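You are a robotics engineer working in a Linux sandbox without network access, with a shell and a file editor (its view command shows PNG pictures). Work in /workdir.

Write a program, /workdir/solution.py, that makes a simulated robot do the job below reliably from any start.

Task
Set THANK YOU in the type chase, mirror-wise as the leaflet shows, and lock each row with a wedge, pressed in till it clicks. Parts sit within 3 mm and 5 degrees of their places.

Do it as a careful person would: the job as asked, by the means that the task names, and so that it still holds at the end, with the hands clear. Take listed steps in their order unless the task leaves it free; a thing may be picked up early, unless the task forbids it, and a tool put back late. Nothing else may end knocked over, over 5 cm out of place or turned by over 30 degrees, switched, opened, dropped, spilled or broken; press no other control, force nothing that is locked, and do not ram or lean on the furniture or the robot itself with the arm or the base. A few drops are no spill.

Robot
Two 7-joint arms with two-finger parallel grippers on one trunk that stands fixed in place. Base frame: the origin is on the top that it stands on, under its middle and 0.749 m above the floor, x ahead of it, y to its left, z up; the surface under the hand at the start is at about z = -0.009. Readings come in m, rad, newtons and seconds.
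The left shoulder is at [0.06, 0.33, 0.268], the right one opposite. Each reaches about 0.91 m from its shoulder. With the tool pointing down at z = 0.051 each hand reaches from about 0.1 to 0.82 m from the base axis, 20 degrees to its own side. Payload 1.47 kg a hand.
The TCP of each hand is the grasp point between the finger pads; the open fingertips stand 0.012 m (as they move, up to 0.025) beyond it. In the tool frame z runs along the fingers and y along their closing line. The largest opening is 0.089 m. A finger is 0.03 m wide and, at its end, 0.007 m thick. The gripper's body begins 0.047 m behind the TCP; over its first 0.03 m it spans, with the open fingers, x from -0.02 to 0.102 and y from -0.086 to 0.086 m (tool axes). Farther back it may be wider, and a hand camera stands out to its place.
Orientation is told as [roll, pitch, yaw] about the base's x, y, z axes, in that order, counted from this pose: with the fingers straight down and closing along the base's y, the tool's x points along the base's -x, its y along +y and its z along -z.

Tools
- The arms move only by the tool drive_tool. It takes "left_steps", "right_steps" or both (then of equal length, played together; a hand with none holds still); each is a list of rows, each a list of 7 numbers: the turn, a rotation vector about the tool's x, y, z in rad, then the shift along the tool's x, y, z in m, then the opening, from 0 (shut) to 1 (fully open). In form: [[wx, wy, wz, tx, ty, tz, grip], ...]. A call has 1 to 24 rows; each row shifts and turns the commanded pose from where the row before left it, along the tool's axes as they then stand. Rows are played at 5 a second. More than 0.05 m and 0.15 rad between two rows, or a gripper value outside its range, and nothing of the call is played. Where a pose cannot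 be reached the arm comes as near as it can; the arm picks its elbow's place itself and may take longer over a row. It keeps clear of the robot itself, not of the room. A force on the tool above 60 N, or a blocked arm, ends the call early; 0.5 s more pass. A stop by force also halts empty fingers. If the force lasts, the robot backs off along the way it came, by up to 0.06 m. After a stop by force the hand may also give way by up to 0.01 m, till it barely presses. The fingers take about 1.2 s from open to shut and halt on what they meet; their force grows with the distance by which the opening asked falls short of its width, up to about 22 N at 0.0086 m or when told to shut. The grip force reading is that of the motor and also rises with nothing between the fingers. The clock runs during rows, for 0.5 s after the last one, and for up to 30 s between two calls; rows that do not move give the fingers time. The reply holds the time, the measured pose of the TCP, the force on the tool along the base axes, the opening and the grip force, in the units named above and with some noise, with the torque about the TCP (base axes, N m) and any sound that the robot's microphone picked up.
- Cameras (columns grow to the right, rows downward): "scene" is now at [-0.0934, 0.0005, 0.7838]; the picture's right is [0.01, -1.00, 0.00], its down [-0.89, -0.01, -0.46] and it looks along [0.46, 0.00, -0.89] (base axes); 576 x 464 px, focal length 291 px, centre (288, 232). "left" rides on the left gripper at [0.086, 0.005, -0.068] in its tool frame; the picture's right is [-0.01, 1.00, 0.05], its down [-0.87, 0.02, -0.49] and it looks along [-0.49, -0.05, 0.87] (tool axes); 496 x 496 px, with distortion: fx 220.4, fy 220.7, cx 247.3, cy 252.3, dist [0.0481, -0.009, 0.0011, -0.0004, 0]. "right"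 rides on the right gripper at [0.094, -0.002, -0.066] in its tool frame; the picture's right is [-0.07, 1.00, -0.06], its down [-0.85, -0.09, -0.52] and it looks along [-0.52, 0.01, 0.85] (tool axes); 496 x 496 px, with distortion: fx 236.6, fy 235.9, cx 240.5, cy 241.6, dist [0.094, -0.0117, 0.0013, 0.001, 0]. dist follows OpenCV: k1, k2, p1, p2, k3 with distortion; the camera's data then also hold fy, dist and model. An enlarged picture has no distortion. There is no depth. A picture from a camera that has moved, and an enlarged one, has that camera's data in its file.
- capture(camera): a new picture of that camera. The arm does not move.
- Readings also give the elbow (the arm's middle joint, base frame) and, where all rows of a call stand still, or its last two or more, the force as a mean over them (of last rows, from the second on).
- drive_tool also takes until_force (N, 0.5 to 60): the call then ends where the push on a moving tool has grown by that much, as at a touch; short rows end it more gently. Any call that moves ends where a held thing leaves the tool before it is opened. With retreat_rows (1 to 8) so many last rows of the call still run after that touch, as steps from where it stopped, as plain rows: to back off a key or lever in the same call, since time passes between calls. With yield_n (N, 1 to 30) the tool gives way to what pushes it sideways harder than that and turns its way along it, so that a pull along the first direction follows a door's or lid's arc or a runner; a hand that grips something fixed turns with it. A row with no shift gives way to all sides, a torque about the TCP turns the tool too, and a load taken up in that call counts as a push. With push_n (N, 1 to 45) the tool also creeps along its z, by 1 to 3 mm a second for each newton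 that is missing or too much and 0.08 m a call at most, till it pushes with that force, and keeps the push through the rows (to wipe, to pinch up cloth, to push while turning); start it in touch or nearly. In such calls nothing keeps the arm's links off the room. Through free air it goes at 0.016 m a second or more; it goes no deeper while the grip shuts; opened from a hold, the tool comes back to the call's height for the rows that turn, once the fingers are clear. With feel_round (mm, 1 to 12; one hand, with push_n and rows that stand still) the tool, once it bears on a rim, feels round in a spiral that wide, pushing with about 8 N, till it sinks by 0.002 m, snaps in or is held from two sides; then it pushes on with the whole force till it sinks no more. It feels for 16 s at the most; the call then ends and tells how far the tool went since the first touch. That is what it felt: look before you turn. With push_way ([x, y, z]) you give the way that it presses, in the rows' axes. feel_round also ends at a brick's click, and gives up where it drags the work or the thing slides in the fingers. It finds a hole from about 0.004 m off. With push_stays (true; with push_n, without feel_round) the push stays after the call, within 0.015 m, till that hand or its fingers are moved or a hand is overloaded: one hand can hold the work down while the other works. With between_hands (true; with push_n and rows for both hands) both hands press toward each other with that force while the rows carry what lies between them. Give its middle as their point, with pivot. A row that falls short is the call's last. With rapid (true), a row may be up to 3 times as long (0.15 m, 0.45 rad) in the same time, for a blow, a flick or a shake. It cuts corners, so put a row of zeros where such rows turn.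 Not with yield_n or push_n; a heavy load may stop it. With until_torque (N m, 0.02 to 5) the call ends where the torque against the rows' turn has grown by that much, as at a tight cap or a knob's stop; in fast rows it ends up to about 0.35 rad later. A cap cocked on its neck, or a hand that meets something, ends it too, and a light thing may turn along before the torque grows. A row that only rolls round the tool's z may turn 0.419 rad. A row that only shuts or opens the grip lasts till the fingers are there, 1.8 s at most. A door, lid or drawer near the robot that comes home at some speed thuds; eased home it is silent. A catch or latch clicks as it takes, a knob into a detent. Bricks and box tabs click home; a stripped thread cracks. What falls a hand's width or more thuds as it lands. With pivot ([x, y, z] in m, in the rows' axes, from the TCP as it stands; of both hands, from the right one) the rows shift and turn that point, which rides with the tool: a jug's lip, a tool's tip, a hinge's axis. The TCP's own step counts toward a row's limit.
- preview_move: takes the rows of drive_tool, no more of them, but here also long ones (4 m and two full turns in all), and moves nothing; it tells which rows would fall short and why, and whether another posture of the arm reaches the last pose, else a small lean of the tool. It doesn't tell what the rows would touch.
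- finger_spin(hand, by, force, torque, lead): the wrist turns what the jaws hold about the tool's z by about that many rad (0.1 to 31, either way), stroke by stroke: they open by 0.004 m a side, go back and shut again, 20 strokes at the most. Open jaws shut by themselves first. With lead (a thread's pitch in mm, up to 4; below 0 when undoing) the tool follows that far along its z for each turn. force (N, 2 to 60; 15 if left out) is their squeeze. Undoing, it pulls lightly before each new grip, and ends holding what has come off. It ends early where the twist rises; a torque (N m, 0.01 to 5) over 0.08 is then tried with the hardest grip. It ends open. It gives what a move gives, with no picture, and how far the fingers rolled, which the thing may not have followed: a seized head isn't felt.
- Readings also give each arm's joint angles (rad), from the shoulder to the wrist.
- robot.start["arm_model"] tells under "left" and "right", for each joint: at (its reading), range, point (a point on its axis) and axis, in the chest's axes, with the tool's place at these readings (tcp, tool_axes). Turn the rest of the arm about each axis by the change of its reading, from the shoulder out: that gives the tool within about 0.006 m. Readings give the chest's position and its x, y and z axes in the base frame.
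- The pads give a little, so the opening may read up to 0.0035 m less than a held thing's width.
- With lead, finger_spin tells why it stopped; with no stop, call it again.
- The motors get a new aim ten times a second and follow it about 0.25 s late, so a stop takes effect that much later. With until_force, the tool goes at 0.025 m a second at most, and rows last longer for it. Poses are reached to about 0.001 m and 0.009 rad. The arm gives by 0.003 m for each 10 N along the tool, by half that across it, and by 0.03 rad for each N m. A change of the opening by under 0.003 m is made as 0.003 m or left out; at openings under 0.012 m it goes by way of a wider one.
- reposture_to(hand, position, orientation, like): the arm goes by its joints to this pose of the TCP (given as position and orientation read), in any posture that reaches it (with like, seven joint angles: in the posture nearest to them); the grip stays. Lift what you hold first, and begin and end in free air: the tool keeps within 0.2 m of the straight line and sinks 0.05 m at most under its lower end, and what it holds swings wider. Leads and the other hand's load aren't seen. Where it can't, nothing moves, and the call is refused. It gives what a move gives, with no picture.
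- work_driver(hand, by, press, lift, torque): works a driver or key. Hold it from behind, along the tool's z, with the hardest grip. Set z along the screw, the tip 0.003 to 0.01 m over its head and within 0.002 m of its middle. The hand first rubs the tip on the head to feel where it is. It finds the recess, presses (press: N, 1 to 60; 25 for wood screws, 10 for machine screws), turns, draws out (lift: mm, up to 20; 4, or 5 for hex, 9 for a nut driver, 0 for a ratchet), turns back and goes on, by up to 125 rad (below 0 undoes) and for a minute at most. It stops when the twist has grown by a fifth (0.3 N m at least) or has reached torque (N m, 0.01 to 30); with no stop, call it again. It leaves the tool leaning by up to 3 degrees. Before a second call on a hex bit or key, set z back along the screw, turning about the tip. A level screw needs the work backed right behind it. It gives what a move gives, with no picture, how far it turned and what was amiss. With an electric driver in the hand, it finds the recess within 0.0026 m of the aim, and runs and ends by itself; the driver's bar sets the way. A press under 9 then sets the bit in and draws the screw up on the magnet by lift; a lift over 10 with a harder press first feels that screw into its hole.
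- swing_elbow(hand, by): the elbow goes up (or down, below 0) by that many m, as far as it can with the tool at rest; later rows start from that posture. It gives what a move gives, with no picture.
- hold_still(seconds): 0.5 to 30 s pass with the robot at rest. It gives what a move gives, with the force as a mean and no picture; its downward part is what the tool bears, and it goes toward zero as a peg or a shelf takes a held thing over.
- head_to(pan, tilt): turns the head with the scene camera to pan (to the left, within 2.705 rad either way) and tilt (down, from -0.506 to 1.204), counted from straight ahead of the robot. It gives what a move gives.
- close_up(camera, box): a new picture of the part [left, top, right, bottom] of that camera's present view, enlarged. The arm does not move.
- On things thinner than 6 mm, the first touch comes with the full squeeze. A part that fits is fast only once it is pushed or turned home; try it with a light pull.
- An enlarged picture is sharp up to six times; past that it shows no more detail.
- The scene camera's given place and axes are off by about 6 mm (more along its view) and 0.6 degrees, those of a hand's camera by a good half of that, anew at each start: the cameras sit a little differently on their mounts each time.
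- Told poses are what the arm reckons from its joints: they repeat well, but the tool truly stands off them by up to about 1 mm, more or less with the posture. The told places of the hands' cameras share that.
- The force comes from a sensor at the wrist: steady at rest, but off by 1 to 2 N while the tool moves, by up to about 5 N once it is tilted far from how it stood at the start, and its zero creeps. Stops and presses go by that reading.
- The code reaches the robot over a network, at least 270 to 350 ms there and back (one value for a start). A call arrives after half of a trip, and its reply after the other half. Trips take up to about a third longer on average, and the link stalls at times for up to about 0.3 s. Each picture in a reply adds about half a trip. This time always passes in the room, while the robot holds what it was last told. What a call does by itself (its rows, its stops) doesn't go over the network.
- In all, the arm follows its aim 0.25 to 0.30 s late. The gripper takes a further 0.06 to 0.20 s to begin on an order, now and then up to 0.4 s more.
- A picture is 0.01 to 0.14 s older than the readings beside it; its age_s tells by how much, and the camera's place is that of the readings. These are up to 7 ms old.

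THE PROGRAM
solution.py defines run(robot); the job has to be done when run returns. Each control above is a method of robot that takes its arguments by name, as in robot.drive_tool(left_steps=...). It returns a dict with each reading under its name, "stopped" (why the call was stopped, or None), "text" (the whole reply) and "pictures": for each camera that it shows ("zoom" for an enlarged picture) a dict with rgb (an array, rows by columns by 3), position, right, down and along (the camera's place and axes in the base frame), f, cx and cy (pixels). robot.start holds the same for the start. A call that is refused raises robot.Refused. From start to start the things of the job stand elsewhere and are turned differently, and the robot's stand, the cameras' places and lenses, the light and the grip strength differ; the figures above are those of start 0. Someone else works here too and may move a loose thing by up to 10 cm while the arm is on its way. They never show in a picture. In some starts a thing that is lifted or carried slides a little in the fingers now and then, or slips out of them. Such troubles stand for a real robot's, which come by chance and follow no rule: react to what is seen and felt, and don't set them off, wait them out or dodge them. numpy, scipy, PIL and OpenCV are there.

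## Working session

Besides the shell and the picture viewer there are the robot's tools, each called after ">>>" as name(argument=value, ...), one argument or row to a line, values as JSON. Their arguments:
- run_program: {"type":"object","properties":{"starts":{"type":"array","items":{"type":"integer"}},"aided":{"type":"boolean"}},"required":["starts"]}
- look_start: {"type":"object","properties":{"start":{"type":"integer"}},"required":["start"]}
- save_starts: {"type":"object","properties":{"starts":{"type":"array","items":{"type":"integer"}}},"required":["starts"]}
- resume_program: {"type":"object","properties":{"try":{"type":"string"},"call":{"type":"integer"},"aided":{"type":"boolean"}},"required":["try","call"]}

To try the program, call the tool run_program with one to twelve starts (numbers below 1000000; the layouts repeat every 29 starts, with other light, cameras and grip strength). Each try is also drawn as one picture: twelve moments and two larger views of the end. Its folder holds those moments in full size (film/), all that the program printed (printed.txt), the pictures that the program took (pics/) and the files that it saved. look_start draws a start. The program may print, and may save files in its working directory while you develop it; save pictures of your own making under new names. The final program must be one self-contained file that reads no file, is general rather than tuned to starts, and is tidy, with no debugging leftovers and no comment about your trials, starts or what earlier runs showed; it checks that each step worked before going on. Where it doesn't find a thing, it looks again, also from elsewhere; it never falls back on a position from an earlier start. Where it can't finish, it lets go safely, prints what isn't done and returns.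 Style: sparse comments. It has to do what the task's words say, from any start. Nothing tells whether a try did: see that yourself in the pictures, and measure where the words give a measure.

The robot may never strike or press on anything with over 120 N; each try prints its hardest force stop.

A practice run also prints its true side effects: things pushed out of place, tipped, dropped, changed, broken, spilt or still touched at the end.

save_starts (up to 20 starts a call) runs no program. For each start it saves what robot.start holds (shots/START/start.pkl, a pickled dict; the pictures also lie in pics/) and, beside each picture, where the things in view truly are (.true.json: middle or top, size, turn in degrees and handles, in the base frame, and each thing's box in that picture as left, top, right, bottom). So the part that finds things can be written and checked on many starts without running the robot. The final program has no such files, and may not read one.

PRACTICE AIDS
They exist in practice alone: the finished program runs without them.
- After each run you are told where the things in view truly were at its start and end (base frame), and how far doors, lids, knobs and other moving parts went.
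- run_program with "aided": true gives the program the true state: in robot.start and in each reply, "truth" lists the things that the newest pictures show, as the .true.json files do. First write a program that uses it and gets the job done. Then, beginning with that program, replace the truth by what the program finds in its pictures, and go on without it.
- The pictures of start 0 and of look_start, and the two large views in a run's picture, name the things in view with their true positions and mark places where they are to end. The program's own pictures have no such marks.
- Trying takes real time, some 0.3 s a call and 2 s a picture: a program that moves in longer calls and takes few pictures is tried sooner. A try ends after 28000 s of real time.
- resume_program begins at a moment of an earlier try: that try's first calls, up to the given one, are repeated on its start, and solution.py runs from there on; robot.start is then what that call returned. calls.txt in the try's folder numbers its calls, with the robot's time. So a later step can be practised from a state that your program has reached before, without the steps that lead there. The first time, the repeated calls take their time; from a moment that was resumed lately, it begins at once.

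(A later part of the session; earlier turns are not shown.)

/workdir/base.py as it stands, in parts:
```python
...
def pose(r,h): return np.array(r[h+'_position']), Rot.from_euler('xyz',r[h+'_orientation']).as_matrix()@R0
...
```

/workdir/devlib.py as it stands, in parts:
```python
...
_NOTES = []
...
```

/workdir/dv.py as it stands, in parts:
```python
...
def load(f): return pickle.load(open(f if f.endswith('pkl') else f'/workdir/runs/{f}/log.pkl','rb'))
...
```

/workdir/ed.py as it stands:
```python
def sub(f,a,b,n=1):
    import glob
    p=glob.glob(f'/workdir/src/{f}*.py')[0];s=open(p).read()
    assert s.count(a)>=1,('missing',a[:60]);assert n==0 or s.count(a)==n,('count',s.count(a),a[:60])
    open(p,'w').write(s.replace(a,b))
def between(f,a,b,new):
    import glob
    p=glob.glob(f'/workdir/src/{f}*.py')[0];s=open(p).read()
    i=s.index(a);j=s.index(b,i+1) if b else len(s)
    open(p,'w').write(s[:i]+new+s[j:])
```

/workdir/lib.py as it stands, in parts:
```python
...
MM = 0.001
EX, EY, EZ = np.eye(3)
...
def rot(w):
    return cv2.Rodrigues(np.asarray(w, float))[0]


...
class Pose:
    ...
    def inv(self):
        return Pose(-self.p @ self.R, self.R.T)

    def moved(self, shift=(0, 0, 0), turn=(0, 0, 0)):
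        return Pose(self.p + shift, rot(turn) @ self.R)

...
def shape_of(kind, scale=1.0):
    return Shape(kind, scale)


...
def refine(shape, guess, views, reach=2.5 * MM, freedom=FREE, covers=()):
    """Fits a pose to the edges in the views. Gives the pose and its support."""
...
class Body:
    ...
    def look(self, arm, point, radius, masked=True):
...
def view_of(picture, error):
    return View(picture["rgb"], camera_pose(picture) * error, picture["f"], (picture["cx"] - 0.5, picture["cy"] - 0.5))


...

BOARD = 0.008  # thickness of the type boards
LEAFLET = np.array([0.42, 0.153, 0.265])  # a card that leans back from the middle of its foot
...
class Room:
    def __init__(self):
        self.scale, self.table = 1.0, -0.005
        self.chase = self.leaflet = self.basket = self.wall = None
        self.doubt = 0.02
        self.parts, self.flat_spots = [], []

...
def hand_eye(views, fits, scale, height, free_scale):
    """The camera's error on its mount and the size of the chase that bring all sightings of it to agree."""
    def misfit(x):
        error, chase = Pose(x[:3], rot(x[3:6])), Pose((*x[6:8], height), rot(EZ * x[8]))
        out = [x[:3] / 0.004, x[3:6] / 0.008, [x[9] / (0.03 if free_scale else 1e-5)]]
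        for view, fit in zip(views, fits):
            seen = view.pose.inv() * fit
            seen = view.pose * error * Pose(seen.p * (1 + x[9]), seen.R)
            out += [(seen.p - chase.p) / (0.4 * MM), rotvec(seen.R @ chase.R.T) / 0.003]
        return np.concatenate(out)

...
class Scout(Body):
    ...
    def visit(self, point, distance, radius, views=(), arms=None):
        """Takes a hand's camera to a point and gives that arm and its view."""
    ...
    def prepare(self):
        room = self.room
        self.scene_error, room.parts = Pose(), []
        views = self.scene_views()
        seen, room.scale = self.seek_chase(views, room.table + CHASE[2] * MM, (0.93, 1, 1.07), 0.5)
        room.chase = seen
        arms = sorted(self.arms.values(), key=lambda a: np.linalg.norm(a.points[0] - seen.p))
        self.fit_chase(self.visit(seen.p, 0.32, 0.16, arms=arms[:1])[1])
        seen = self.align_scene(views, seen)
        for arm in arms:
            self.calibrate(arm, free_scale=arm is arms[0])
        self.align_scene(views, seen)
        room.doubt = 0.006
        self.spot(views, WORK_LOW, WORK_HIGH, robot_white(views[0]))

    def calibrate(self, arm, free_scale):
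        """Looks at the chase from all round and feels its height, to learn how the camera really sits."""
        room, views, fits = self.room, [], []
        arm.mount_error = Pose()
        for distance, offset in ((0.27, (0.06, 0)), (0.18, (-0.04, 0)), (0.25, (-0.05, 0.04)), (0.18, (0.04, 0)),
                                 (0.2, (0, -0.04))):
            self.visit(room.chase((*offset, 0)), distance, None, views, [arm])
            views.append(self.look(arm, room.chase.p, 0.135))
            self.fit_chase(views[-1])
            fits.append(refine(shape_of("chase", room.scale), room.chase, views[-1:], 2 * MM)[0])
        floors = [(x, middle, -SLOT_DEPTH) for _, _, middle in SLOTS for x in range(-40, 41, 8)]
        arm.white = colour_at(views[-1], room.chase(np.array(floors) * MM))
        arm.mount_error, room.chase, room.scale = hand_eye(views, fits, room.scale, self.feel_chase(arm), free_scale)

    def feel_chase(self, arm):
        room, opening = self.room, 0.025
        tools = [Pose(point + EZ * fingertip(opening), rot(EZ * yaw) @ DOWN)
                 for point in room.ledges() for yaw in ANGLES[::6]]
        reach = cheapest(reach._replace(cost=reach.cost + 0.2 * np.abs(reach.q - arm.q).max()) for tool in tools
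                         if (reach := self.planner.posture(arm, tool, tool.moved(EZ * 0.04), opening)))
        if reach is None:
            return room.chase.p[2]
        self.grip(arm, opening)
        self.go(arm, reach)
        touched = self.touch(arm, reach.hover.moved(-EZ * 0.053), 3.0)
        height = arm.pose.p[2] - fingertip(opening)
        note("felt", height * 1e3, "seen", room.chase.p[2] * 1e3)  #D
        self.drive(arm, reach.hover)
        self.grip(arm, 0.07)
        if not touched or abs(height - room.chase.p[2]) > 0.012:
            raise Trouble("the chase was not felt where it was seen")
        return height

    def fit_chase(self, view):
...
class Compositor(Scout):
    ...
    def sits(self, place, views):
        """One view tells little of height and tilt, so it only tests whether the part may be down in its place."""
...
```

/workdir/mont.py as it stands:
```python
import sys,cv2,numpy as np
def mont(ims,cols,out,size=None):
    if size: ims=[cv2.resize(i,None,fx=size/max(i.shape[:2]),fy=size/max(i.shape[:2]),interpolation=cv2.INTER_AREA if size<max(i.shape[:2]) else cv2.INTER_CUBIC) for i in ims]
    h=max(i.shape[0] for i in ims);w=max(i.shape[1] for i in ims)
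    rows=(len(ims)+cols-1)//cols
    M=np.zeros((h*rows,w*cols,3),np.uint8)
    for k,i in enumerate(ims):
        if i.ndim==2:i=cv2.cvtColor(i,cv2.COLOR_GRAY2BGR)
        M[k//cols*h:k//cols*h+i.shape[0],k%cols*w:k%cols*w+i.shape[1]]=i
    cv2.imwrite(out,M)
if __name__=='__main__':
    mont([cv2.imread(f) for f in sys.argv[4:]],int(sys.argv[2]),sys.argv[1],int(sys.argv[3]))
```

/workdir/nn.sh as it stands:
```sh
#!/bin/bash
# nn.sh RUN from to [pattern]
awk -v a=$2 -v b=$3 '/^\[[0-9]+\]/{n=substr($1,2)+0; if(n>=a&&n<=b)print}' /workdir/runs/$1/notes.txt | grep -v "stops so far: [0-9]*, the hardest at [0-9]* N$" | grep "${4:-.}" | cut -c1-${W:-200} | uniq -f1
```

>>> run_program(
  starts=[121,122,123,124,125,128,130,132,133,134,136,117],
  aided=true,
)

```text
start 121: the program ran to its end; ended at 530 s after 290 calls; force stops 0; side effects: none; picture: runs/025_start121/film.png
truly, at the start (base frame, m): type chase middle [0.373, -0.052, 0.002], turned -159.0 degrees; letter t block middle [0.268, -0.174, 0.007], turned 98.0 degrees; letter h block middle [0.35, -0.21, 0.013], turned 155.0 degrees; letter a block middle [0.486, -0.157, 0.006], turned 10.0 degrees; letter n block middle [0.385, 0.226, 0.013], turned 33.0 degrees; letter k block middle [0.255, 0.193, 0.013], turned 53.0 degrees; letter y block middle [0.4, 0.119, 0.013], turned 107.0 degrees; letter o block middle [0.375, -0.371, 0.013], turned -106.0 degrees; letter u block middle [0.264, 0.084, 0.013], turned 107.0 degrees; locking wedge middle [0.264, 0.267, 0.009], turned 87.0 degrees; locking wedge middle [0.285, -0.274, 0.009], turned -113.0 degrees; right type board middle [0.385, -0.287, -0.002], turned -86.0 degrees; type leaflet middle [0.592, 0.0, 0.127], turned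 -79.0 degrees; left type board middle [0.308, 0.176, -0.002], turned -84.0 degrees; yellow star t-shirt middle [0.347, 0.442, 0.03], its own corners (two of the hem, then the upper outer ends) [[0.367, 0.365, 0.0], [0.344, 0.434, 0.0], [0.434, 0.509, -0.001], [0.282, 0.373, -0.001]], the middle of its top edge [0.353, 0.529, 0.003], 20% lying open; shirt basket middle [0.356, 0.44, 0.04], turned 11.0 degrees
truly, at the end (base frame, m): type chase middle [0.373, -0.052, 0.002], turned -159.0 degrees; letter t block middle [0.268, -0.174, 0.007], turned 98.0 degrees; letter h block middle [0.35, -0.21, 0.013], turned 155.0 degrees; letter a block middle [0.486, -0.157, 0.006], turned 10.0 degrees; letter n block middle [0.385, 0.226, 0.013], turned 33.0 degrees; letter k block middle [0.255, 0.193, 0.013], turned 53.0 degrees; letter y block middle [0.4, 0.119, 0.013], turned 107.0 degrees; letter o block middle [0.375, -0.371, 0.013], turned -106.0 degrees; letter u block middle [0.264, 0.084, 0.013], turned 107.0 degrees; locking wedge middle [0.264, 0.267, 0.009], turned 87.0 degrees; locking wedge middle [0.285, -0.274, 0.009], turned -113.0 degrees; yellow star t-shirt middle [0.347, 0.442, 0.03], its own corners (two of the hem, then the upper outer ends) [[0.367, 0.365, 0.0], [0.344, 0.434, 0.0], [0.434, 0.509, -0.001], [0.282, 0.373, -0.001]], the middle of its top edge [0.353, 0.529, 0.003], 20% lying open; shirt basket middle [0.356, 0.44, 0.04], turned 11.0 degrees; right type board middle [0.385, -0.287, -0.002], turned -86.0 degrees; left type board middle [0.308, 0.176, -0.002], turned -84.0 degrees; mailer leaflet middle [0.225, 0.79, 0.147], turned -79.0 degrees
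Giving up: the chase was not felt where it was seen.
Not done: the T of THANK, the H of THANK, the A of THANK, the N of THANK, the K of THANK, the wedge of THANK, the Y of YOU, the O of YOU, the U of YOU, the wedge of YOU.
calls 290 cpu 33 troubles ['[28] TROUBLE the chase was not felt where it was seen', '[55] TROUBLE the chase was not felt where it was seen', '[81] TROUBLE the chase was not felt where it was seen', '[107] TROUBLE the chase was not felt where it was seen', '[133] TROUBLE the chase was not felt where it was seen', '[159] TROUBLE the chase was not felt where it was seen']

start 122: the program ran to its end; ended at 786 s after 397 calls; force stops 0; side effects: none; picture: runs/025_start122/film.png
truly, at the start (base frame, m): type chase middle [0.338, -0.058, 0.004], turned 93.0 degrees; letter t block middle [0.388, -0.348, 0.016], turned -103.0 degrees; letter h block middle [0.221, 0.229, 0.016], turned 7.0 degrees; letter a block middle [0.194, -0.168, 0.012], turned -169.0 degrees; letter n block middle [0.274, 0.242, 0.016], turned -106.0 degrees; letter k block middle [0.231, 0.134, 0.016], turned -161.0 degrees; letter y block middle [0.367, 0.142, 0.016], turned -123.0 degrees; letter o block middle [0.376, -0.307, 0.016], turned -51.0 degrees; letter u block middle [0.243, -0.321, 0.016], turned -157.0 degrees; locking wedge middle [0.269, 0.12, 0.011], turned -48.0 degrees; locking wedge middle [0.281, -0.246, 0.011], turned -32.0 degrees; type leaflet middle [0.542, 0.055, 0.129], turned -90.0 degrees; right type board middle [0.287, -0.267, 0.0], turned -89.0 degrees; left type board middle [0.271, 0.197, 0.0], turned -87.0 degrees; yellow star t-shirt middle [0.357, 0.455, 0.032], its own corners (two of the hem, then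 the upper outer ends) [[0.365, 0.376, 0.001], [0.354, 0.448, 0.001], [0.454, 0.507, 0.001], [0.282, 0.398, 0.001]], the middle of its top edge [0.377, 0.539, 0.005], 20% lying open; shirt basket middle [0.367, 0.452, 0.038], turned 2.0 degrees
truly, at the end (base frame, m): type chase middle [0.338, -0.058, 0.004], turned 93.0 degrees; letter t block middle [0.305, 0.009, 0.014], turned 93.0 degrees; letter h block middle [0.307, -0.018, 0.014], turned -87.0 degrees; letter a block middle [0.309, -0.049, 0.014], turned 93.0 degrees; letter n block middle [0.31, -0.08, 0.014], turned -87.0 degrees; letter k block middle [0.312, -0.11, 0.014], turned 93.0 degrees; letter y block middle [0.364, -0.024, 0.014], turned 93.0 degrees; letter o block middle [0.366, -0.054, 0.014], turned -87.0 degrees; letter u block middle [0.368, -0.079, 0.014], turned 94.0 degrees; locking wedge middle [0.369, -0.099, 0.013], turned -87.0 degrees; locking wedge middle [0.314, -0.135, 0.013], turned -87.0 degrees; yellow star t-shirt middle [0.357, 0.455, 0.032], its own corners (two of the hem, then the upper outer ends) [[0.365, 0.376, 0.001], [0.354, 0.448, 0.001], [0.454, 0.507, 0.001], [0.282, 0.398, 0.001]], the middle of its top edge [0.377, 0.539, 0.005], 20% lying open; shirt basket middle [0.367, 0.452, 0.038], turned 2.0 degrees; right type board middle [0.287, -0.267, 0.0], turned -89.0 degrees; left type board middle [0.271, 0.197, 0.0], turned -87.0 degrees; type leaflet middle [0.542, 0.055, 0.129], turned -90.0 degrees
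THANK YOU is set and both rows are locked.
calls 397 cpu 29 troubles []

start 123: the program ran to its end; ended at 584 s after 323 calls; force stops 0; side effects: none; picture: runs/025_start123/film.png
truly, at the start (base frame, m): type chase middle [0.298, -0.075, 0.005], turned -171.0 degrees; letter t block middle [0.227, 0.087, 0.016], turned -107.0 degrees; letter h block middle [0.252, -0.317, 0.016], turned 59.0 degrees; letter a block middle [0.256, -0.398, 0.016], turned -160.0 degrees; letter n block middle [0.375, 0.136, 0.016], turned 28.0 degrees; letter k block middle [0.233, 0.172, 0.016], turned -143.0 degrees; letter y block middle [0.394, -0.304, 0.016], turned -157.0 degrees; letter o block middle [0.304, -0.219, 0.013], turned -45.0 degrees; letter u block middle [0.336, 0.072, 0.016], turned 78.0 degrees; locking wedge middle [0.345, 0.213, 0.012], turned 60.0 degrees; locking wedge middle [0.383, -0.376, 0.012], turned -62.0 degrees; type leaflet middle [0.544, -0.024, 0.129], turned -90.0 degrees; left type board middle [0.303, 0.155, 0.001], turned -92.0 degrees; right type board middle [0.287, -0.315, 0.001], turned -87.0 degrees
truly, at the end (base frame, m): type chase middle [0.298, -0.075, 0.005], turned -171.0 degrees; letter t block middle [0.237, -0.113, 0.014], turned -171.0 degrees; letter h block middle [0.263, -0.109, 0.014], turned -171.0 degrees; letter a block middle [0.291, -0.104, 0.014], turned -171.0 degrees; letter n block middle [0.322, -0.099, 0.014], turned 9.0 degrees; letter k block middle [0.351, -0.095, 0.014], turned -171.0 degrees; letter y block middle [0.263, -0.053, 0.014], turned -171.0 degrees; letter o block middle [0.291, -0.049, 0.014], turned 9.0 degrees; letter u block middle [0.315, -0.046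, 0.014], turned -171.0 degrees; locking wedge middle [0.334, -0.042, 0.013], turned 9.0 degrees; locking wedge middle [0.372, -0.091, 0.013], turned -171.0 degrees; yellow star t-shirt middle [0.378, 0.403, 0.033], its own corners (two of the hem, then the upper outer ends) [[0.384, 0.323, 0.003], [0.375, 0.395, 0.003], [0.476, 0.453, 0.002], [0.302, 0.347, 0.002]], the middle of its top edge [0.4, 0.487, 0.006], 20% lying open; shirt basket middle [0.388, 0.4, 0.043], turned 1.0 degrees; right type board middle [0.287, -0.315, 0.001], turned -87.0 degrees; left type board middle [0.303, 0.155, 0.001], turned -92.0 degrees; mailer leaflet middle [0.323, 0.767, 0.149], turned -89.0 degrees
THANK YOU is set and both rows are locked.
calls 323 cpu 25 troubles []

start 124: the program ran to its end; ended at 1108 s after 543 calls; force stops 0; side effects: none; picture: runs/025_start124/film.png
truly, at the start (base frame, m): type chase middle [0.267, -0.154, 0.004], turned 0.0 degrees; letter t block middle [0.342, -0.316, 0.015], turned 72.0 degrees; letter h block middle [0.374, -0.41, 0.015], turned -9.0 degrees; letter a block middle [0.26, -0.431, 0.015], turned -66.0 degrees; letter n block middle [0.45, 0.08, 0.015], turned -148.0 degrees; letter k block middle [0.339, 0.128, 0.015], turned -127.0 degrees; letter y block middle [0.509, 0.149, 0.012], turned -145.0 degrees; letter o block middle [0.28, -0.288, 0.015], turned -177.0 degrees; letter u block middle [0.299, 0.0, 0.015], turned 102.0 degrees; locking wedge middle [0.41, 0.139, 0.01], turned 161.0 degrees; locking wedge middle [0.249, -0.274, 0.01], turned 148.0 degrees; left type board middle [0.377, 0.074, -0.001], turned -104.0 degrees; right type board middle [0.309, -0.376, -0.001], turned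 -102.0 degrees; type leaflet middle [0.574, -0.222, 0.128], turned -101.0 degrees; yellow star t-shirt middle [0.509, 0.308, 0.031], its own corners (two of the hem, then the upper outer ends) [[0.5, 0.229, 0.001], [0.504, 0.302, 0.001], [0.614, 0.34, 0.0], [0.424, 0.267, 0.0]], the middle of its top edge [0.545, 0.387, 0.004], 20% lying open; shirt basket middle [0.517, 0.303, 0.04], turned -10.0 degrees
truly, at the end (base frame, m): type chase middle [0.267, -0.156, 0.004], turned 0.0 degrees; letter t block middle [0.339, -0.126, 0.014], turned 0.0 degrees; letter h block middle [0.31, -0.126, 0.014], turned 0.0 degrees; letter a block middle [0.279, -0.126, 0.014], turned 0.0 degrees; letter n block middle [0.246, -0.126, 0.014], turned -180.0 degrees; letter k block middle [0.214, -0.126, 0.014], turned 0.0 degrees; letter y block middle [0.301, -0.186, 0.014], turned 0.0 degrees; letter o block middle [0.27, -0.186, 0.014], turned 0.0 degrees; letter u block middle [0.244, -0.186, 0.014], turned 0.0 degrees; locking wedge middle [0.222, -0.186, 0.012], turned -180.0 degrees; locking wedge middle [0.188, -0.127, 0.012], turned -180.0 degrees; right type board middle [0.309, -0.376, -0.001], turned -102.0 degrees; yellow star t-shirt middle [0.509, 0.308, 0.031], its own corners (two of the hem, then the upper outer ends) [[0.5, 0.229, 0.001], [0.504, 0.302, 0.001], [0.614, 0.34, 0.0], [0.424, 0.267, 0.0]], the middle of its top edge [0.545, 0.387, 0.004], 20% lying open; shirt basket middle [0.517, 0.303, 0.04], turned -10.0 degrees; type leaflet middle [0.574, -0.222, 0.128], turned -101.0 degrees; mailer leaflet middle [0.518, 0.676, 0.148], turned -100.0 degrees
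THANK YOU is set and both rows are locked.
calls 543 cpu 64 troubles ['[218] TROUBLE the wedge is not in the fingers', '[251] TROUBLE the wedge is not in the fingers', '[271] TROUBLE the wedge is not in the fingers', '[484] TROUBLE the wedge is not in the fingers']

start 125: the program ran to its end; ended at 993 s after 487 calls; force stops 0; side effects: none; picture: runs/025_start125/film.png
truly, at the start (base frame, m): type chase middle [0.332, 0.015, 0.001], turned -89.0 degrees; letter t block middle [0.303, 0.248, 0.013], turned -175.0 degrees; letter h block middle [0.321, -0.194, 0.013], turned 85.0 degrees; letter a block middle [0.458, -0.287, 0.013], turned 10.0 degrees; letter n block middle [0.197, 0.12, 0.005], turned 111.0 degrees; letter k block middle [0.367, -0.253, 0.013], turned 146.0 degrees; letter y block middle [0.194, 0.289, 0.013], turned 42.0 degrees; letter o block middle [0.265, 0.194, 0.013], turned -173.0 degrees; letter u block middle [0.237, -0.186, 0.013], turned 29.0 degrees; locking wedge middle [0.338, 0.153, 0.009], turned -111.0 degrees; locking wedge middle [0.324, -0.135, 0.009], turned 94.0 degrees; right type board middle [0.343, -0.227, -0.002], turned -78.0 degrees; type leaflet middle [0.573, 0.168, 0.126], turned -80.0 degrees; left type board middle [0.288, 0.244, -0.002], turned -85.0 degrees
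truly, at the end (base frame, m): type chase middle [0.332, 0.015, 0.001], turned -88.0 degrees; letter t block middle [0.36, -0.049, 0.01], turned -88.0 degrees; letter h block middle [0.359, -0.023, 0.01], turned 92.0 degrees; letter a block middle [0.358, 0.005, 0.01], turned -88.0 degrees; letter n block middle [0.357, 0.035, 0.01], turned 92.0 degrees; letter k block middle [0.357, 0.064, 0.01], turned -88.0 degrees; letter y block middle [0.306, -0.017, 0.01], turned -88.0 degrees; letter o block middle [0.305, 0.011, 0.01], turned 92.0 degrees; letter u block middle [0.304, 0.034, 0.01], turned -88.0 degrees; locking wedge middle [0.356, 0.085, 0.009], turned -89.0 degrees; locking wedge middle [0.304, 0.054, 0.009], turned 92.0 degrees; yellow star t-shirt middle [0.329, 0.494, 0.03], its own corners (two of the hem, then the upper outer ends) [[0.349, 0.417, -0.001], [0.327, 0.487, -0.001], [0.416, 0.561, -0.001], [0.264, 0.426, -0.001]], the middle of its top edge [0.335, 0.581, 0.003], 20% lying open; shirt basket middle [0.339, 0.493, 0.039], turned 11.0 degrees; left type board middle [0.288, 0.244, -0.002], turned -85.0 degrees; right type board middle [0.343, -0.227, -0.002], turned -78.0 degrees; type leaflet middle [0.573, 0.168, 0.126], turned -80.0 degrees
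THANK YOU is set and both rows are locked.
calls 487 cpu 44 troubles ['[69] TROUBLE the T is not in the fingers', '[134] TROUBLE the T is not in the fingers', '[139] TROUBLE no way was found to bring the T to its place', '[143] TROUBLE the T is not where it was', '[267] TROUBLE the wedge is not in the fingers']

start 128: the program ran to its end; ended at 678 s after 347 calls; force stops 0; side effects: none; picture: runs/025_start128/film.png
truly, at the start (base frame, m): type chase middle [0.297, -0.124, 0.008], turned 116.0 degrees; letter t block middle [0.387, -0.359, 0.02], turned -103.0 degrees; letter h block middle [0.349, 0.167, 0.02], turned -70.0 degrees; letter a block middle [0.447, 0.082, 0.02], turned 4.0 degrees; letter n block middle [0.377, 0.055, 0.02], turned -138.0 degrees; letter k block middle [0.366, -0.442, 0.02], turned 168.0 degrees; letter y block middle [0.201, -0.366, 0.02], turned 147.0 degrees; letter o block middle [0.273, 0.055, 0.02], turned -67.0 degrees; letter u block middle [0.274, -0.411, 0.02], turned 32.0 degrees; locking wedge middle [0.484, -0.016, 0.013], turned -19.0 degrees; locking wedge middle [0.203, -0.295, 0.015], turned 47.0 degrees; type leaflet middle [0.611, -0.13, 0.132], turned -104.0 degrees; left type board middle [0.389, 0.104, 0.004], turned -107.0 degrees; right type board middle [0.291, -0.367, 0.004], turned -112.0 degrees
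truly, at the end (base frame, m): type chase middle [0.297, -0.124, 0.008], turned 116.0 degrees; letter t block middle [0.239, -0.073, 0.018], turned 116.0 degrees; letter h block middle [0.251, -0.098, 0.018], turned -64.0 degrees; letter a block middle [0.265, -0.126, 0.018], turned 116.0 degrees; letter n block middle [0.279, -0.156, 0.018], turned 116.0 degrees; letter k block middle [0.293, -0.184, 0.018], turned 116.0 degrees; letter y block middle [0.309, -0.081, 0.018], turned 116.0 degrees; letter o block middle [0.322, -0.109, 0.018], turned -64.0 degrees; letter u block middle [0.333, -0.132, 0.018], turned 116.0 degrees; locking wedge middle [0.343, -0.151, 0.017], turned -64.0 degrees; locking wedge middle [0.304, -0.207, 0.017], turned 116.0 degrees; right type board middle [0.291, -0.367, 0.004], turned -112.0 degrees; yellow star t-shirt middle [0.53, 0.32, 0.036], its own corners (two of the hem, then the upper outer ends) [[0.518, 0.241, 0.006], [0.525, 0.314, 0.005], [0.636, 0.347, 0.005], [0.443, 0.282, 0.005]], the middle of its top edge [0.57, 0.397, 0.009], 20% lying open; shirt basket middle [0.538, 0.315, 0.046], turned -12.0 degrees; left type board middle [0.389, 0.104, 0.004], turned -107.0 degrees; mailer leaflet middle [0.556, 0.687, 0.152], turned -102.0 degrees
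THANK YOU is set and both rows are locked.
calls 347 cpu 44 troubles []

start 130: the program ran to its end; ended at 831 s after 419 calls; force stops 0; side effects: none; picture: runs/025_start130/film.png
truly, at the start (base frame, m): type chase middle [0.301, -0.047, 0.003], turned 177.0 degrees; letter t block middle [0.28, -0.337, 0.015], turned -86.0 degrees; letter h block middle [0.189, 0.099, 0.012], turned -4.0 degrees; letter a block middle [0.298, -0.182, 0.015], turned 14.0 degrees; letter n block middle [0.363, 0.284, 0.015], turned -160.0 degrees; letter k block middle [0.308, 0.182, 0.015], turned -121.0 degrees; letter y block middle [0.195, -0.3, 0.015], turned -85.0 degrees; letter o block middle [0.306, 0.269, 0.015], turned 5.0 degrees; letter u block middle [0.178, -0.185, 0.015], turned -173.0 degrees; locking wedge middle [0.177, 0.235, 0.01], turned -154.0 degrees; locking wedge middle [0.262, -0.297, 0.01], turned -70.0 degrees; type leaflet middle [0.542, 0.023, 0.128], turned -94.0 degrees; right type board middle [0.26, -0.252, -0.001], turned -92.0 degrees; left type board middle [0.273, 0.202, -0.001], turned -94.0 degrees
truly, at the end (base frame, m): type chase middle [0.301, -0.047, 0.003], turned 177.0 degrees; letter t block middle [0.232, -0.071, 0.013], turned 177.0 degrees; letter h block middle [0.259, -0.073, 0.013], turned -3.0 degrees; letter a block middle [0.288, -0.074, 0.013], turned 177.0 degrees; letter n block middle [0.319, -0.076, 0.013], turned 177.0 degrees; letter k block middle [0.35, -0.078, 0.013], turned 177.0 degrees; letter y block middle [0.27, -0.017, 0.013], turned 177.0 degrees; letter o block middle [0.3, -0.019, 0.013], turned -3.0 degrees; letter u block middle [0.325, -0.02, 0.013],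 turned 177.0 degrees; locking wedge middle [0.345, -0.021, 0.012], turned 177.0 degrees; locking wedge middle [0.374, -0.079, 0.012], turned 177.0 degrees; yellow star t-shirt middle [0.386, 0.436, 0.031], its own corners (two of the hem, then the upper outer ends) [[0.388, 0.356, 0.001], [0.382, 0.429, 0.001], [0.487, 0.481, 0.0], [0.307, 0.384, 0.0]], the middle of its top edge [0.413, 0.519, 0.004], 20% lying open; shirt basket middle [0.396, 0.432, 0.036], turned -2.0 degrees; right type board middle [0.26, -0.252, -0.001], turned -92.0 degrees; left type board middle [0.273, 0.202, -0.001], turned -94.0 degrees
THANK YOU is set and both rows are locked.
calls 419 cpu 41 troubles []

start 132: the program ran to its end; ended at 890 s after 439 calls; force stops 0; side effects: none; picture: runs/025_start132/film.png
truly, at the start (base frame, m): type chase middle [0.328, -0.118, -0.001], turned 13.0 degrees; letter t block middle [0.275, 0.221, 0.01], turned -139.0 degrees; letter h block middle [0.403, 0.127, 0.01], turned -100.0 degrees; letter a block middle [0.426, -0.364, 0.01], turned -142.0 degrees; letter n block middle [0.429, 0.072, 0.01], turned 131.0 degrees; letter k block middle [0.271, 0.094, 0.01], turned -169.0 degrees; letter y block middle [0.313, -0.336, 0.01], turned 102.0 degrees; letter o block middle [0.408, -0.254, 0.01], turned -153.0 degrees; letter u block middle [0.445, -0.295, 0.01], turned -134.0 degrees; locking wedge middle [0.327, 0.224, 0.006], turned 106.0 degrees; locking wedge middle [0.244, -0.248, 0.003], turned -126.0 degrees; type leaflet middle [0.618, -0.02, 0.123], turned -82.0 degrees; right type board middle [0.372, -0.307, -0.006], turned -83.0 degrees; left type board middle [0.343, 0.158, -0.006], turned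 -85.0 degrees; yellow star t-shirt middle [0.419, 0.41, 0.026], its own corners (two of the hem, then the upper outer ends) [[0.43, 0.332, -0.004], [0.416, 0.403, -0.004], [0.513, 0.467, -0.005], [0.347, 0.35, -0.005]], the middle of its top edge [0.436, 0.496, -0.001], 20% lying open; shirt basket middle [0.429, 0.408, 0.032], turned 4.0 degrees
truly, at the end (base frame, m): type chase middle [0.328, -0.118, -0.001], turned 13.0 degrees; letter t block middle [0.389, -0.075, 0.009], turned 13.0 degrees; letter h block middle [0.362, -0.081, 0.009], turned -167.0 degrees; letter a block middle [0.332, -0.088, 0.009], turned 12.0 degrees; letter n block middle [0.302, -0.095, 0.009], turned -168.0 degrees; letter k block middle [0.271, -0.101, 0.009], turned 12.0 degrees; letter y block middle [0.366, -0.139, 0.009], turned 13.0 degrees; letter o block middle [0.337, -0.146, 0.009], turned -167.0 degrees; letter u block middle [0.312, -0.151, 0.009], turned 13.0 degrees; locking wedge middle [0.291, -0.156, 0.007], turned -167.0 degrees; locking wedge middle [0.247, -0.107, 0.007], turned 13.0 degrees; yellow star t-shirt middle [0.419, 0.41, 0.026], its own corners (two of the hem, then the upper outer ends) [[0.43, 0.332, -0.004], [0.416, 0.403, -0.004], [0.513, 0.467, -0.005], [0.347, 0.35, -0.005]], the middle of its top edge [0.436, 0.496, -0.001], 20% lying open; shirt basket middle [0.429, 0.408, 0.032], turned 4.0 degrees; right type board middle [0.372, -0.307, -0.006], turned -83.0 degrees; left type board middle [0.343, 0.158, -0.006], turned -85.0 degrees; mailer leaflet middle [0.34, 0.77, 0.143], turned -86.0 degrees
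THANK YOU is set and both rows are locked.
calls 439 cpu 41 troubles ['[146] TROUBLE the A is not in the fingers']

start 133: the program ran to its end; ended at 826 s after 409 calls; force stops 0; side effects: none; picture: runs/025_start133/film.png
truly, at the start (base frame, m): type chase middle [0.381, 0.018, 0.001], turned -92.0 degrees; letter t block middle [0.332, -0.201, 0.013], turned -35.0 degrees; letter h block middle [0.3, 0.249, 0.013], turned -104.0 degrees; letter a block middle [0.449, -0.27, 0.013], turned -46.0 degrees; letter n block middle [0.435, -0.144, 0.013], turned -146.0 degrees; letter k block middle [0.337, 0.316, 0.013], turned 46.0 degrees; letter y block middle [0.408, 0.223, 0.013], turned 21.0 degrees; letter o block middle [0.305, 0.165, 0.013], turned -46.0 degrees; letter u block middle [0.516, -0.229, 0.013], turned -133.0 degrees; locking wedge middle [0.23, 0.138, 0.008], turned -114.0 degrees; locking wedge middle [0.41, -0.223, 0.008], turned 92.0 degrees; left type board middle [0.305, 0.236, -0.003], turned -80.0 degrees; type leaflet middle [0.625, 0.064, 0.125], turned -76.0 degrees; right type board middle [0.416, -0.22, -0.003], turned -71.0 degrees
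truly, at the end (base frame, m): type chase middle [0.381, 0.018, 0.001], turned -92.0 degrees; letter t block middle [0.409, -0.055, 0.011], turned -92.0 degrees; letter h block middle [0.41, -0.026, 0.011], turned -92.0 degrees; letter a block middle [0.411, 0.005, 0.011], turned -92.0 degrees; letter n block middle [0.412, 0.038, 0.011], turned -92.0 degrees; letter k block middle [0.412, 0.069, 0.011], turned -92.0 degrees; letter y block middle [0.35, -0.015, 0.011], turned -92.0 degrees; letter o block middle [0.351, 0.016, 0.011], turned -92.0 degrees; letter u block middle [0.352, 0.042, 0.011], turned -92.0 degrees; locking wedge middle [0.413, 0.095, 0.01], turned 89.0 degrees; locking wedge middle [0.353, 0.064, 0.01], turned 88.0 degrees; yellow star t-shirt middle [0.342, 0.499, 0.028], its own corners (two of the hem, then the upper outer ends) [[0.364, 0.423, -0.002], [0.34, 0.492, -0.002], [0.427, 0.569, -0.003], [0.279, 0.429, -0.003]], the middle of its top edge [0.345, 0.586, 0.001], 20% lying open; shirt basket middle [0.352, 0.498, 0.035], turned 13.0 degrees; left type board middle [0.305, 0.236, -0.003], turned -80.0 degrees; right type board middle [0.416, -0.22, -0.003], turned -71.0 degrees
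THANK YOU is set and both rows are locked.
calls 409 cpu 74 troubles ['[66] TROUBLE the fingers did not close on the T', '[70] TROUBLE the T is not where it was', '[157] TROUBLE the K is not in the fingers']

start 134: the program ran to its end; ended at 645 s after 326 calls; force stops 0; side effects: none; picture: runs/025_start134/film.png
truly, at the start (base frame, m): type chase middle [0.264, -0.084, 0.001], turned 179.0 degrees; letter t block middle [0.239, 0.095, 0.013], turned -54.0 degrees; letter h block middle [0.282, 0.2, 0.013], turned 94.0 degrees; letter a block middle [0.202, -0.276, 0.013], turned -87.0 degrees; letter n block middle [0.323, 0.073, 0.013], turned -122.0 degrees; letter k block middle [0.384, -0.245, 0.005], turned -78.0 degrees; letter y block middle [0.335, 0.125, 0.013], turned -16.0 degrees; letter o block middle [0.257, -0.272, 0.013], turned 63.0 degrees; letter u block middle [0.293, -0.4, 0.013], turned -149.0 degrees; locking wedge middle [0.203, 0.147, 0.008], turned -135.0 degrees; locking wedge middle [0.261, -0.33, 0.008], turned 154.0 degrees; type leaflet middle [0.563, -0.107, 0.125], turned -92.0 degrees; right type board middle [0.278, -0.351, -0.004], turned -98.0 degrees; left type board middle [0.3, 0.142, -0.004], turned -97.0 degrees; yellow star t-shirt middle [0.405, 0.375, 0.028], its own corners (two of the hem, then the upper outer ends) [[0.406, 0.295, -0.002], [0.401, 0.368, -0.003], [0.506, 0.419, -0.003], [0.326, 0.324, -0.003]], the middle of its top edge [0.432, 0.457, 0.001], 20% lying open
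truly, at the end (base frame, m): type chase middle [0.264, -0.084, 0.001], turned 179.0 degrees; letter t block middle [0.19, -0.114, 0.011], turned 179.0 degrees; letter h block middle [0.219, -0.114, 0.011], turned 179.0 degrees; letter a block middle [0.251, -0.114, 0.011], turned 179.0 degrees; letter n block middle [0.285, -0.114, 0.011], turned 179.0 degrees; letter k block middle [0.318, -0.115, 0.011], turned 180.0 degrees; letter y block middle [0.229, -0.053, 0.011], turned 179.0 degrees; letter o block middle [0.261, -0.054, 0.011], turned -1.0 degrees; letter u block middle [0.288, -0.054, 0.011], turned 179.0 degrees; locking wedge middle [0.31, -0.054, 0.01], turned 179.0 degrees; locking wedge middle [0.343, -0.115, 0.01], turned 179.0 degrees; yellow star t-shirt middle [0.405, 0.375, 0.028], its own corners (two of the hem, then the upper outer ends) [[0.406, 0.295, -0.002], [0.401, 0.368, -0.003], [0.506, 0.419, -0.003], [0.326, 0.324, -0.003]], the middle of its top edge [0.432, 0.457, 0.001], 20% lying open; shirt basket middle [0.415, 0.371, 0.033], turned -3.0 degrees; right type board middle [0.278, -0.351, -0.004], turned -98.0 degrees; left type board middle [0.3, 0.142, -0.004], turned -97.0 degrees; mailer leaflet middle [0.372, 0.742, 0.145], turned -93.0 degrees
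THANK YOU is set and both rows are locked.
calls 326 cpu 26 troubles []

start 136: the program ran to its end; ended at 827 s after 420 calls; force stops 0; side effects: none; picture: runs/025_start136/film.png
truly, at the start (base frame, m): type chase middle [0.268, -0.083, 0.001], turned -24.0 degrees; letter t block middle [0.307, -0.264, 0.013], turned -129.0 degrees; letter h block middle [0.208, 0.107, 0.013], turned 119.0 degrees; letter a block middle [0.154, -0.353, 0.013], turned -126.0 degrees; letter n block middle [0.261, -0.237, 0.013], turned -158.0 degrees; letter k block middle [0.374, 0.147, 0.013], turned -46.0 degrees; letter y block middle [0.347, 0.063, 0.013], turned -176.0 degrees; letter o block middle [0.292, 0.168, 0.013], turned 95.0 degrees; letter u block middle [0.347, -0.401, 0.013], turned -61.0 degrees; locking wedge middle [0.252, 0.082, 0.008], turned 166.0 degrees; locking wedge middle [0.159, -0.234, 0.0], turned -155.0 degrees; type leaflet middle [0.522, -0.168, 0.126], turned -96.0 degrees; right type board middle [0.251, -0.333, -0.003], turned -78.0 degrees; left type board middle [0.292, 0.141, -0.003], turned -95.0 degrees; yellow star t-shirt middle [0.4, 0.375, 0.029], its own corners (two of the hem, then the upper outer ends) [[0.399, 0.296, -0.001], [0.396, 0.368, -0.002], [0.501, 0.418, -0.002], [0.32, 0.325, -0.002]], the middle of its top edge [0.428, 0.458, 0.002], 21% lying open; shirt basket middle [0.409, 0.372, 0.034], turned -4.0 degrees
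truly, at the end (base frame, m): type chase middle [0.268, -0.083, 0.001], turned -24.0 degrees; letter t block middle [0.343, -0.085, 0.011], turned -24.0 degrees; letter h block middle [0.318, -0.074, 0.011], turned 156.0 degrees; letter a block middle [0.29, -0.061, 0.011], turned -24.0 degrees; letter n block middle [0.262, -0.048, 0.011], turned 156.0 degrees; letter k block middle [0.234, -0.036, 0.011], turned -24.0 degrees; letter y block middle [0.286, -0.123, 0.011], turned -24.0 degrees; letter o block middle [0.259, -0.11, 0.011], turned -25.0 degrees; letter u block middle [0.236, -0.1, 0.011], turned -24.0 degrees; locking wedge middle [0.212, -0.026, 0.01], turned 155.0 degrees; locking wedge middle [0.217, -0.091, 0.01], turned -24.0 degrees; yellow star t-shirt middle [0.4, 0.375, 0.029], its own corners (two of the hem, then the upper outer ends) [[0.399, 0.296, -0.001], [0.396, 0.368, -0.002], [0.501, 0.418, -0.002], [0.32, 0.325, -0.002]], the middle of its top edge [0.428, 0.458, 0.002], 21% lying open; shirt basket middle [0.409, 0.372, 0.034], turned -4.0 degrees; right type board middle [0.251, -0.333, -0.003], turned -78.0 degrees; type leaflet middle [0.522, -0.168, 0.126], turned -96.0 degrees; left type board middle [0.292, 0.141, -0.003], turned -95.0 degrees
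THANK YOU is set and both rows are locked.
calls 420 cpu 58 troubles ['[71] TROUBLE the fingers did not close on the T', '[75] TROUBLE the T is not where it was', '[334] TROUBLE the fingers met something on the way to the wedge', '[344] TROUBLE the wedge is not in the fingers']

start 117: the program ran to its end; ended at 921 s after 441 calls; force stops 0; side effects: none; picture: runs/025_start117/film.png
truly, at the start (base frame, m): type chase middle [0.255, 0.046, 0.0], turned 133.0 degrees; letter t block middle [0.213, -0.08, 0.008], turned -124.0 degrees; letter h block middle [0.236, 0.28, 0.012], turned -29.0 degrees; letter a block middle [0.219, -0.26, 0.012], turned -141.0 degrees; letter n block middle [0.181, 0.273, 0.012], turned -1.0 degrees; letter k block middle [0.32, -0.103, 0.009], turned -30.0 degrees; letter y block middle [0.393, 0.253, 0.012], turned -146.0 degrees; letter o block middle [0.1, -0.208, 0.012], turned 158.0 degrees; letter u block middle [0.297, 0.355, 0.012], turned -103.0 degrees; locking wedge middle [0.258, 0.197, -0.001], turned -111.0 degrees; locking wedge middle [0.166, -0.272, 0.004], turned -70.0 degrees; type leaflet middle [0.516, 0.039, 0.125], turned -99.0 degrees; yellow star t-shirt middle [0.444, 0.502, 0.028], its own corners (two of the hem, then the upper outer ends) [[0.434, 0.424, -0.002], [0.439, 0.496, -0.002], [0.55, 0.532, -0.003], [0.358, 0.463, -0.003]], the middle of its top edge [0.482, 0.58, 0.001], 20% lying open; shirt basket middle [0.453, 0.498, 0.037], turned -11.0 degrees; left type board middle [0.294, 0.287, -0.004], turned -104.0 degrees
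truly, at the end (base frame, m): type chase middle [0.255, 0.046, 0.0], turned 133.0 degrees; letter t block middle [0.185, 0.077, 0.011], turned 133.0 degrees; letter h block middle [0.204, 0.056, 0.011], turned -47.0 degrees; letter a block middle [0.226, 0.034, 0.011], turned 133.0 degrees; letter n block middle [0.248, 0.01, 0.011], turned -46.0 degrees; letter k block middle [0.269, -0.012, 0.011], turned 134.0 degrees; letter y block middle [0.253, 0.09, 0.011], turned 134.0 degrees; letter o block middle [0.274, 0.068, 0.011], turned -46.0 degrees; letter u block middle [0.292, 0.049, 0.011], turned 133.0 degrees; locking wedge middle [0.287, -0.031, 0.009], turned -47.0 degrees; locking wedge middle [0.307, 0.034, 0.009], turned 133.0 degrees; left type board middle [0.295, 0.287, -0.004], turned -104.0 degrees; yellow star t-shirt middle [0.444, 0.502, 0.028], its own corners (two of the hem, then the upper outer ends) [[0.434, 0.424, -0.002], [0.439, 0.496, -0.002], [0.55, 0.532, -0.003], [0.358, 0.463, -0.003]], the middle of its top edge [0.482, 0.58, 0.001], 20% lying open; shirt basket middle [0.453, 0.498, 0.037], turned -11.0 degrees; right type board middle [0.212, -0.185, -0.004], turned -101.0 degrees; type leaflet middle [0.516, 0.039, 0.125], turned -99.0 degrees
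THANK YOU is set and both rows are locked.
calls 441 cpu 61 troubles ['[196] TROUBLE the fingers met something on the way to the wedge']
```

```bash
cd /workdir; W=130 ./nn.sh 025_start121 0 56 | grep -v outline; python3 cc.py 025_start121 24-28; python3 - <<'E'
import pickle
st,calls=pickle.load(open('runs/025_start121/calls.pkl','rb'))
print([t for t in st['truth'] if t['name']=='type chase'])
E
grep -h "felt .* seen" runs/02[045]*/notes.txt | grep -v TROUBLE | awk '{printf "%.0f ", $3-$5}'
```

```text
[11] chase sought [364.14 -48.46  11.  ] y-159.9 t0.0 206.07 0.92
[13] chase [370.69 -55.32  -1.6 ] y-159.3 t0.0 0.91
[15] chase [370.36 -55.62  -1.23] y-159.3 t0.0 0.93
[17] chase [375.87 -55.56  -1.34] y-159.2 t0.0 0.90
[19] chase [370.27 -49.3   -2.13] y-159.3 t0.0 0.92
[21] chase [374.99 -48.58  -1.83] y-159.2 t0.0 0.90
[23] chase [377.05 -52.59  -1.94] y-159.1 t0.0 0.90
[26] felt 10.31 seen -1.94
[28] TROUBLE the chase was not felt where it was seen
[38] chase sought [371.63 -49.25  -1.76] y-159.9 t0.0 209.47 0.92
[40] chase [367.97 -56.16  -6.21] y-159.3 t0.0 0.91
[42] chase [368.83 -55.92  -4.86] y-159.3 t0.0 0.92
[44] chase [375.24 -57.12  -3.84] y-159.1 t0.0 0.87
[46] chase [370.31 -46.71  -5.75] y-159.3 t0.0 0.93
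[48] chase [377.27 -48.26  -4.18] y-159.2 t0.0 0.91
[50] chase [378.01 -54.62  -4.41] y-159.1 t0.0 0.89
[53] felt 10.11 seen -4.41
[55] TROUBLE the chase was not felt where it was seen
24 drive right 2 rows [0. 0. 0.] g25 fNone -> [337.4  -5.  102.7] F [-0.1, 0.0, 0.2] w25.1
25 repos right [ 0.288 -0.046  0.063] like [ 0.9  -0.03  0.    2.62 -0.    0.55 -1.2 ] -> [288.4 -45.7  62.8] F [0.0, 0.0, -0.1] w25.1
26 drive right 22 rows [ 0.1 -0.1 53. ] g25 f3.0 -> [288.5 -45.5  35.2] F [0.0, -0.4, 0.8] w25.1 STOP
27 drive right 2 rows [  0.1  -0.2 -27.7] g25 fNone -> [288.1 -45.6  63. ] F [0.1, -0.1, 0.1] w25.1
28 drive right 2 rows [0. 0. 0.] g70 fNone -> [288.3 -45.4  62.9] F [0.3, 0.1, 0.2] w69.9
[{'name': 'type chase', 'centre': [0.373, -0.052, 0.002], 'size': [0.206, 0.13, 0.016], 'yaw': -159.0, 'tilt': 0, 'foot_top_z': [-0.006, 0.01]}]
-9 6 4 -3 6 4 -2 -2 -2 3 1 -2 -2 0 5 1 1 1 1 -1 5 5 0 4 5 -3 3 1 6 6 -2 2 -2 -5 -5 6 -3 -1 10 4 1 -2 8 -3 1 -8 -3 -1 -2 -1 -1 4 1 0 -1 1 12 15 16 16 16 16 16 16 16 16 16 -1 2 1 4 0 -2 0 1 2 1 6 -1 -1 -1 2 -1 -4 -1 1 -3 
```

```bash
cd /workdir && cat > t3.py <<'E'
"""calibration views with a made-up camera error: is the chase still found?"""
from replay import *
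import glob
np.set_printoptions(precision=1,suppress=True,linewidth=200)
rng=np.random.default_rng(1);bad=n=0
for d in sorted(glob.glob('runs/025*')):
    st,calls=pickle.load(open(d+'/calls.pkl','rb'))
    class R0: start=st;Refused=Exception
    J=Compositor(R0);t=next(t for t in st['truth'] if t['name']=='type chase')
    J.room.scale=t['size'][0]/.204
    true=Pose([*t['centre'][:2],t['foot_top_z'][1]],rot(EZ*np.radians(t['yaw'])))
    for i in (12,14):
        nm,k,r=calls[i]
        if nm!='close_up': nm,k,r=calls[i+1]
        if nm!='close_up' or k['camera']=='scene': continue
        J.room.chase=true;J.fit_chase(view_of(r['pictures']['zoom'],Pose()));base=J.room.chase
        for z in (-0.02,0.02):
            e=Pose((*rng.normal(size=2)*.005,z),rot(rng.normal(size=3)*.008))
            v0,v=view_of(r['pictures']['zoom'],Pose()),view_of(r['pictures']['zoom'],e)
            want=v.pose*v0.pose.inv()*base;J.room.chase=base;n+=1
            try: J.fit_chase(v);err=np.linalg.norm(J.room.chase.p-want.p)
            except Trouble: err=1
            if err>.003: bad+=1;print(d,i,z,err,L._NOTES[-1])
print(bad,n)
E
python3 t3.py
cat > e1.py <<'E'
from ed import *
between('h','    def calibrate(self, arm, free_scale):','        floors = ','''    def calibrate(self, arm, free_scale):
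        """Looks at the chase from all round, and feels its height in between, to learn how the camera really sits."""
        room, views, fits, height = self.room, [], [], None
        arm.mount_error = Pose()
        for distance, offset in ((0.27, (0.06, 0)), (0.18, (-0.04, 0)), (0.2, (0, -0.04)), (0.18, (0.04, 0)),
                                 (0.25, (-0.05, 0.04))):
            self.visit(room.chase((*offset, 0)), distance, None, views, [arm])
            views.append(self.look(arm, room.chase.p, 0.135))
            self.fit_chase(views[-1])
            fits.append(refine(shape_of("chase", room.scale), room.chase, views[-1:], 2 * MM)[0])
            if len(views) == 3:
                height = self.feel_chase(arm)
''')
sub('h','hand_eye(views, fits, room.scale, self.feel_chase(arm), free_scale)','hand_eye(views, fits, room.scale, height, free_scale)')
sub('h','tool.moved(EZ * 0.04), opening)))','tool.moved(EZ * 0.045), opening)))')
sub('h','reach.hover.moved(-EZ * 0.053), 3.0)','reach.hover.moved(-EZ * 0.07), 3.0)')
sub('h','abs(height - room.chase.p[2]) > 0.012:','abs(height - room.chase.p[2]) > 0.025:')
sub('h','out = [x[:3] / 0.004,','out = [x[:3] / (0.004, 0.004, 0.007),')
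sub('h','self.scene_error, room.parts = Pose(), []','self.scene_error, room.parts, room.table = Pose(), [], TABLE')
sub('f','self.scale, self.table = 1.0, -0.005','self.scale, self.table = 1.0, TABLE')
sub('f','BOARD = 0.008 ','TABLE = -0.005  # a first guess at the height of the work top\nBOARD = 0.008 ')
E
python3 e1.py; W=140 ./nn.sh 025_start125 128 160 | grep -v "options\|outline"
```

```text
0 46
[128]   refit T [295.43  89.72  21.64] y121.9 t0.1 0.77 moved [-0.59  0.34  1.01]
[131] gripped 32.50 32.31 [0.2 0.  0.4] [ 0.3   0.03 -0.35]
[134] reposture_to 289.20 stopped (right hand): the held thing left the tool; the commanded pose is now the measured one
[134] TROUBLE the T is not in the fingers
[137]   letter T [353.96 -19.38   6.8 ] y74.2 t19.9
[139]   refit T [352.54 -21.72   7.74] y79.8 t20.6 0.80 moved [-1.43 -2.34  0.94]
[139] TROUBLE no way was found to bring the T to its place
[141]   letter T [355.2  -21.52   9.44] y76.8 t18.4
[143]   refit T [357.76 -21.47  10.95] y74.9 t24.5 0.57 moved [2.55 0.05 1.51]
[143] TROUBLE the T is not where it was
[145]   letter T [353.45 -26.98  16.47] y84.3 t28.1
[147]   refit T [353.63 -27.71  16.97] y84.2 t27.8 0.88 moved [ 0.18 -0.74  0.5 ]
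[147] MOVE T right put 3.29 pick 0.81 lean 27.83 -> [294.59  90.43  20.63] y121.5 t0.0
[150]   refit T [354.72 -27.92  17.36] y84.0 t26.5 0.91 moved [ 1.08 -0.2   0.39]
[153] gripped 24.80 24.71 [0.4 0.1 0.2] [ 0.06 -0.35  0.36]
[157] held [-0.73  0.11  1.22] -0.00 0.84
[159] put [ 0.52  0.14 -0.33] [-0.1 -0.2  0.5]
```

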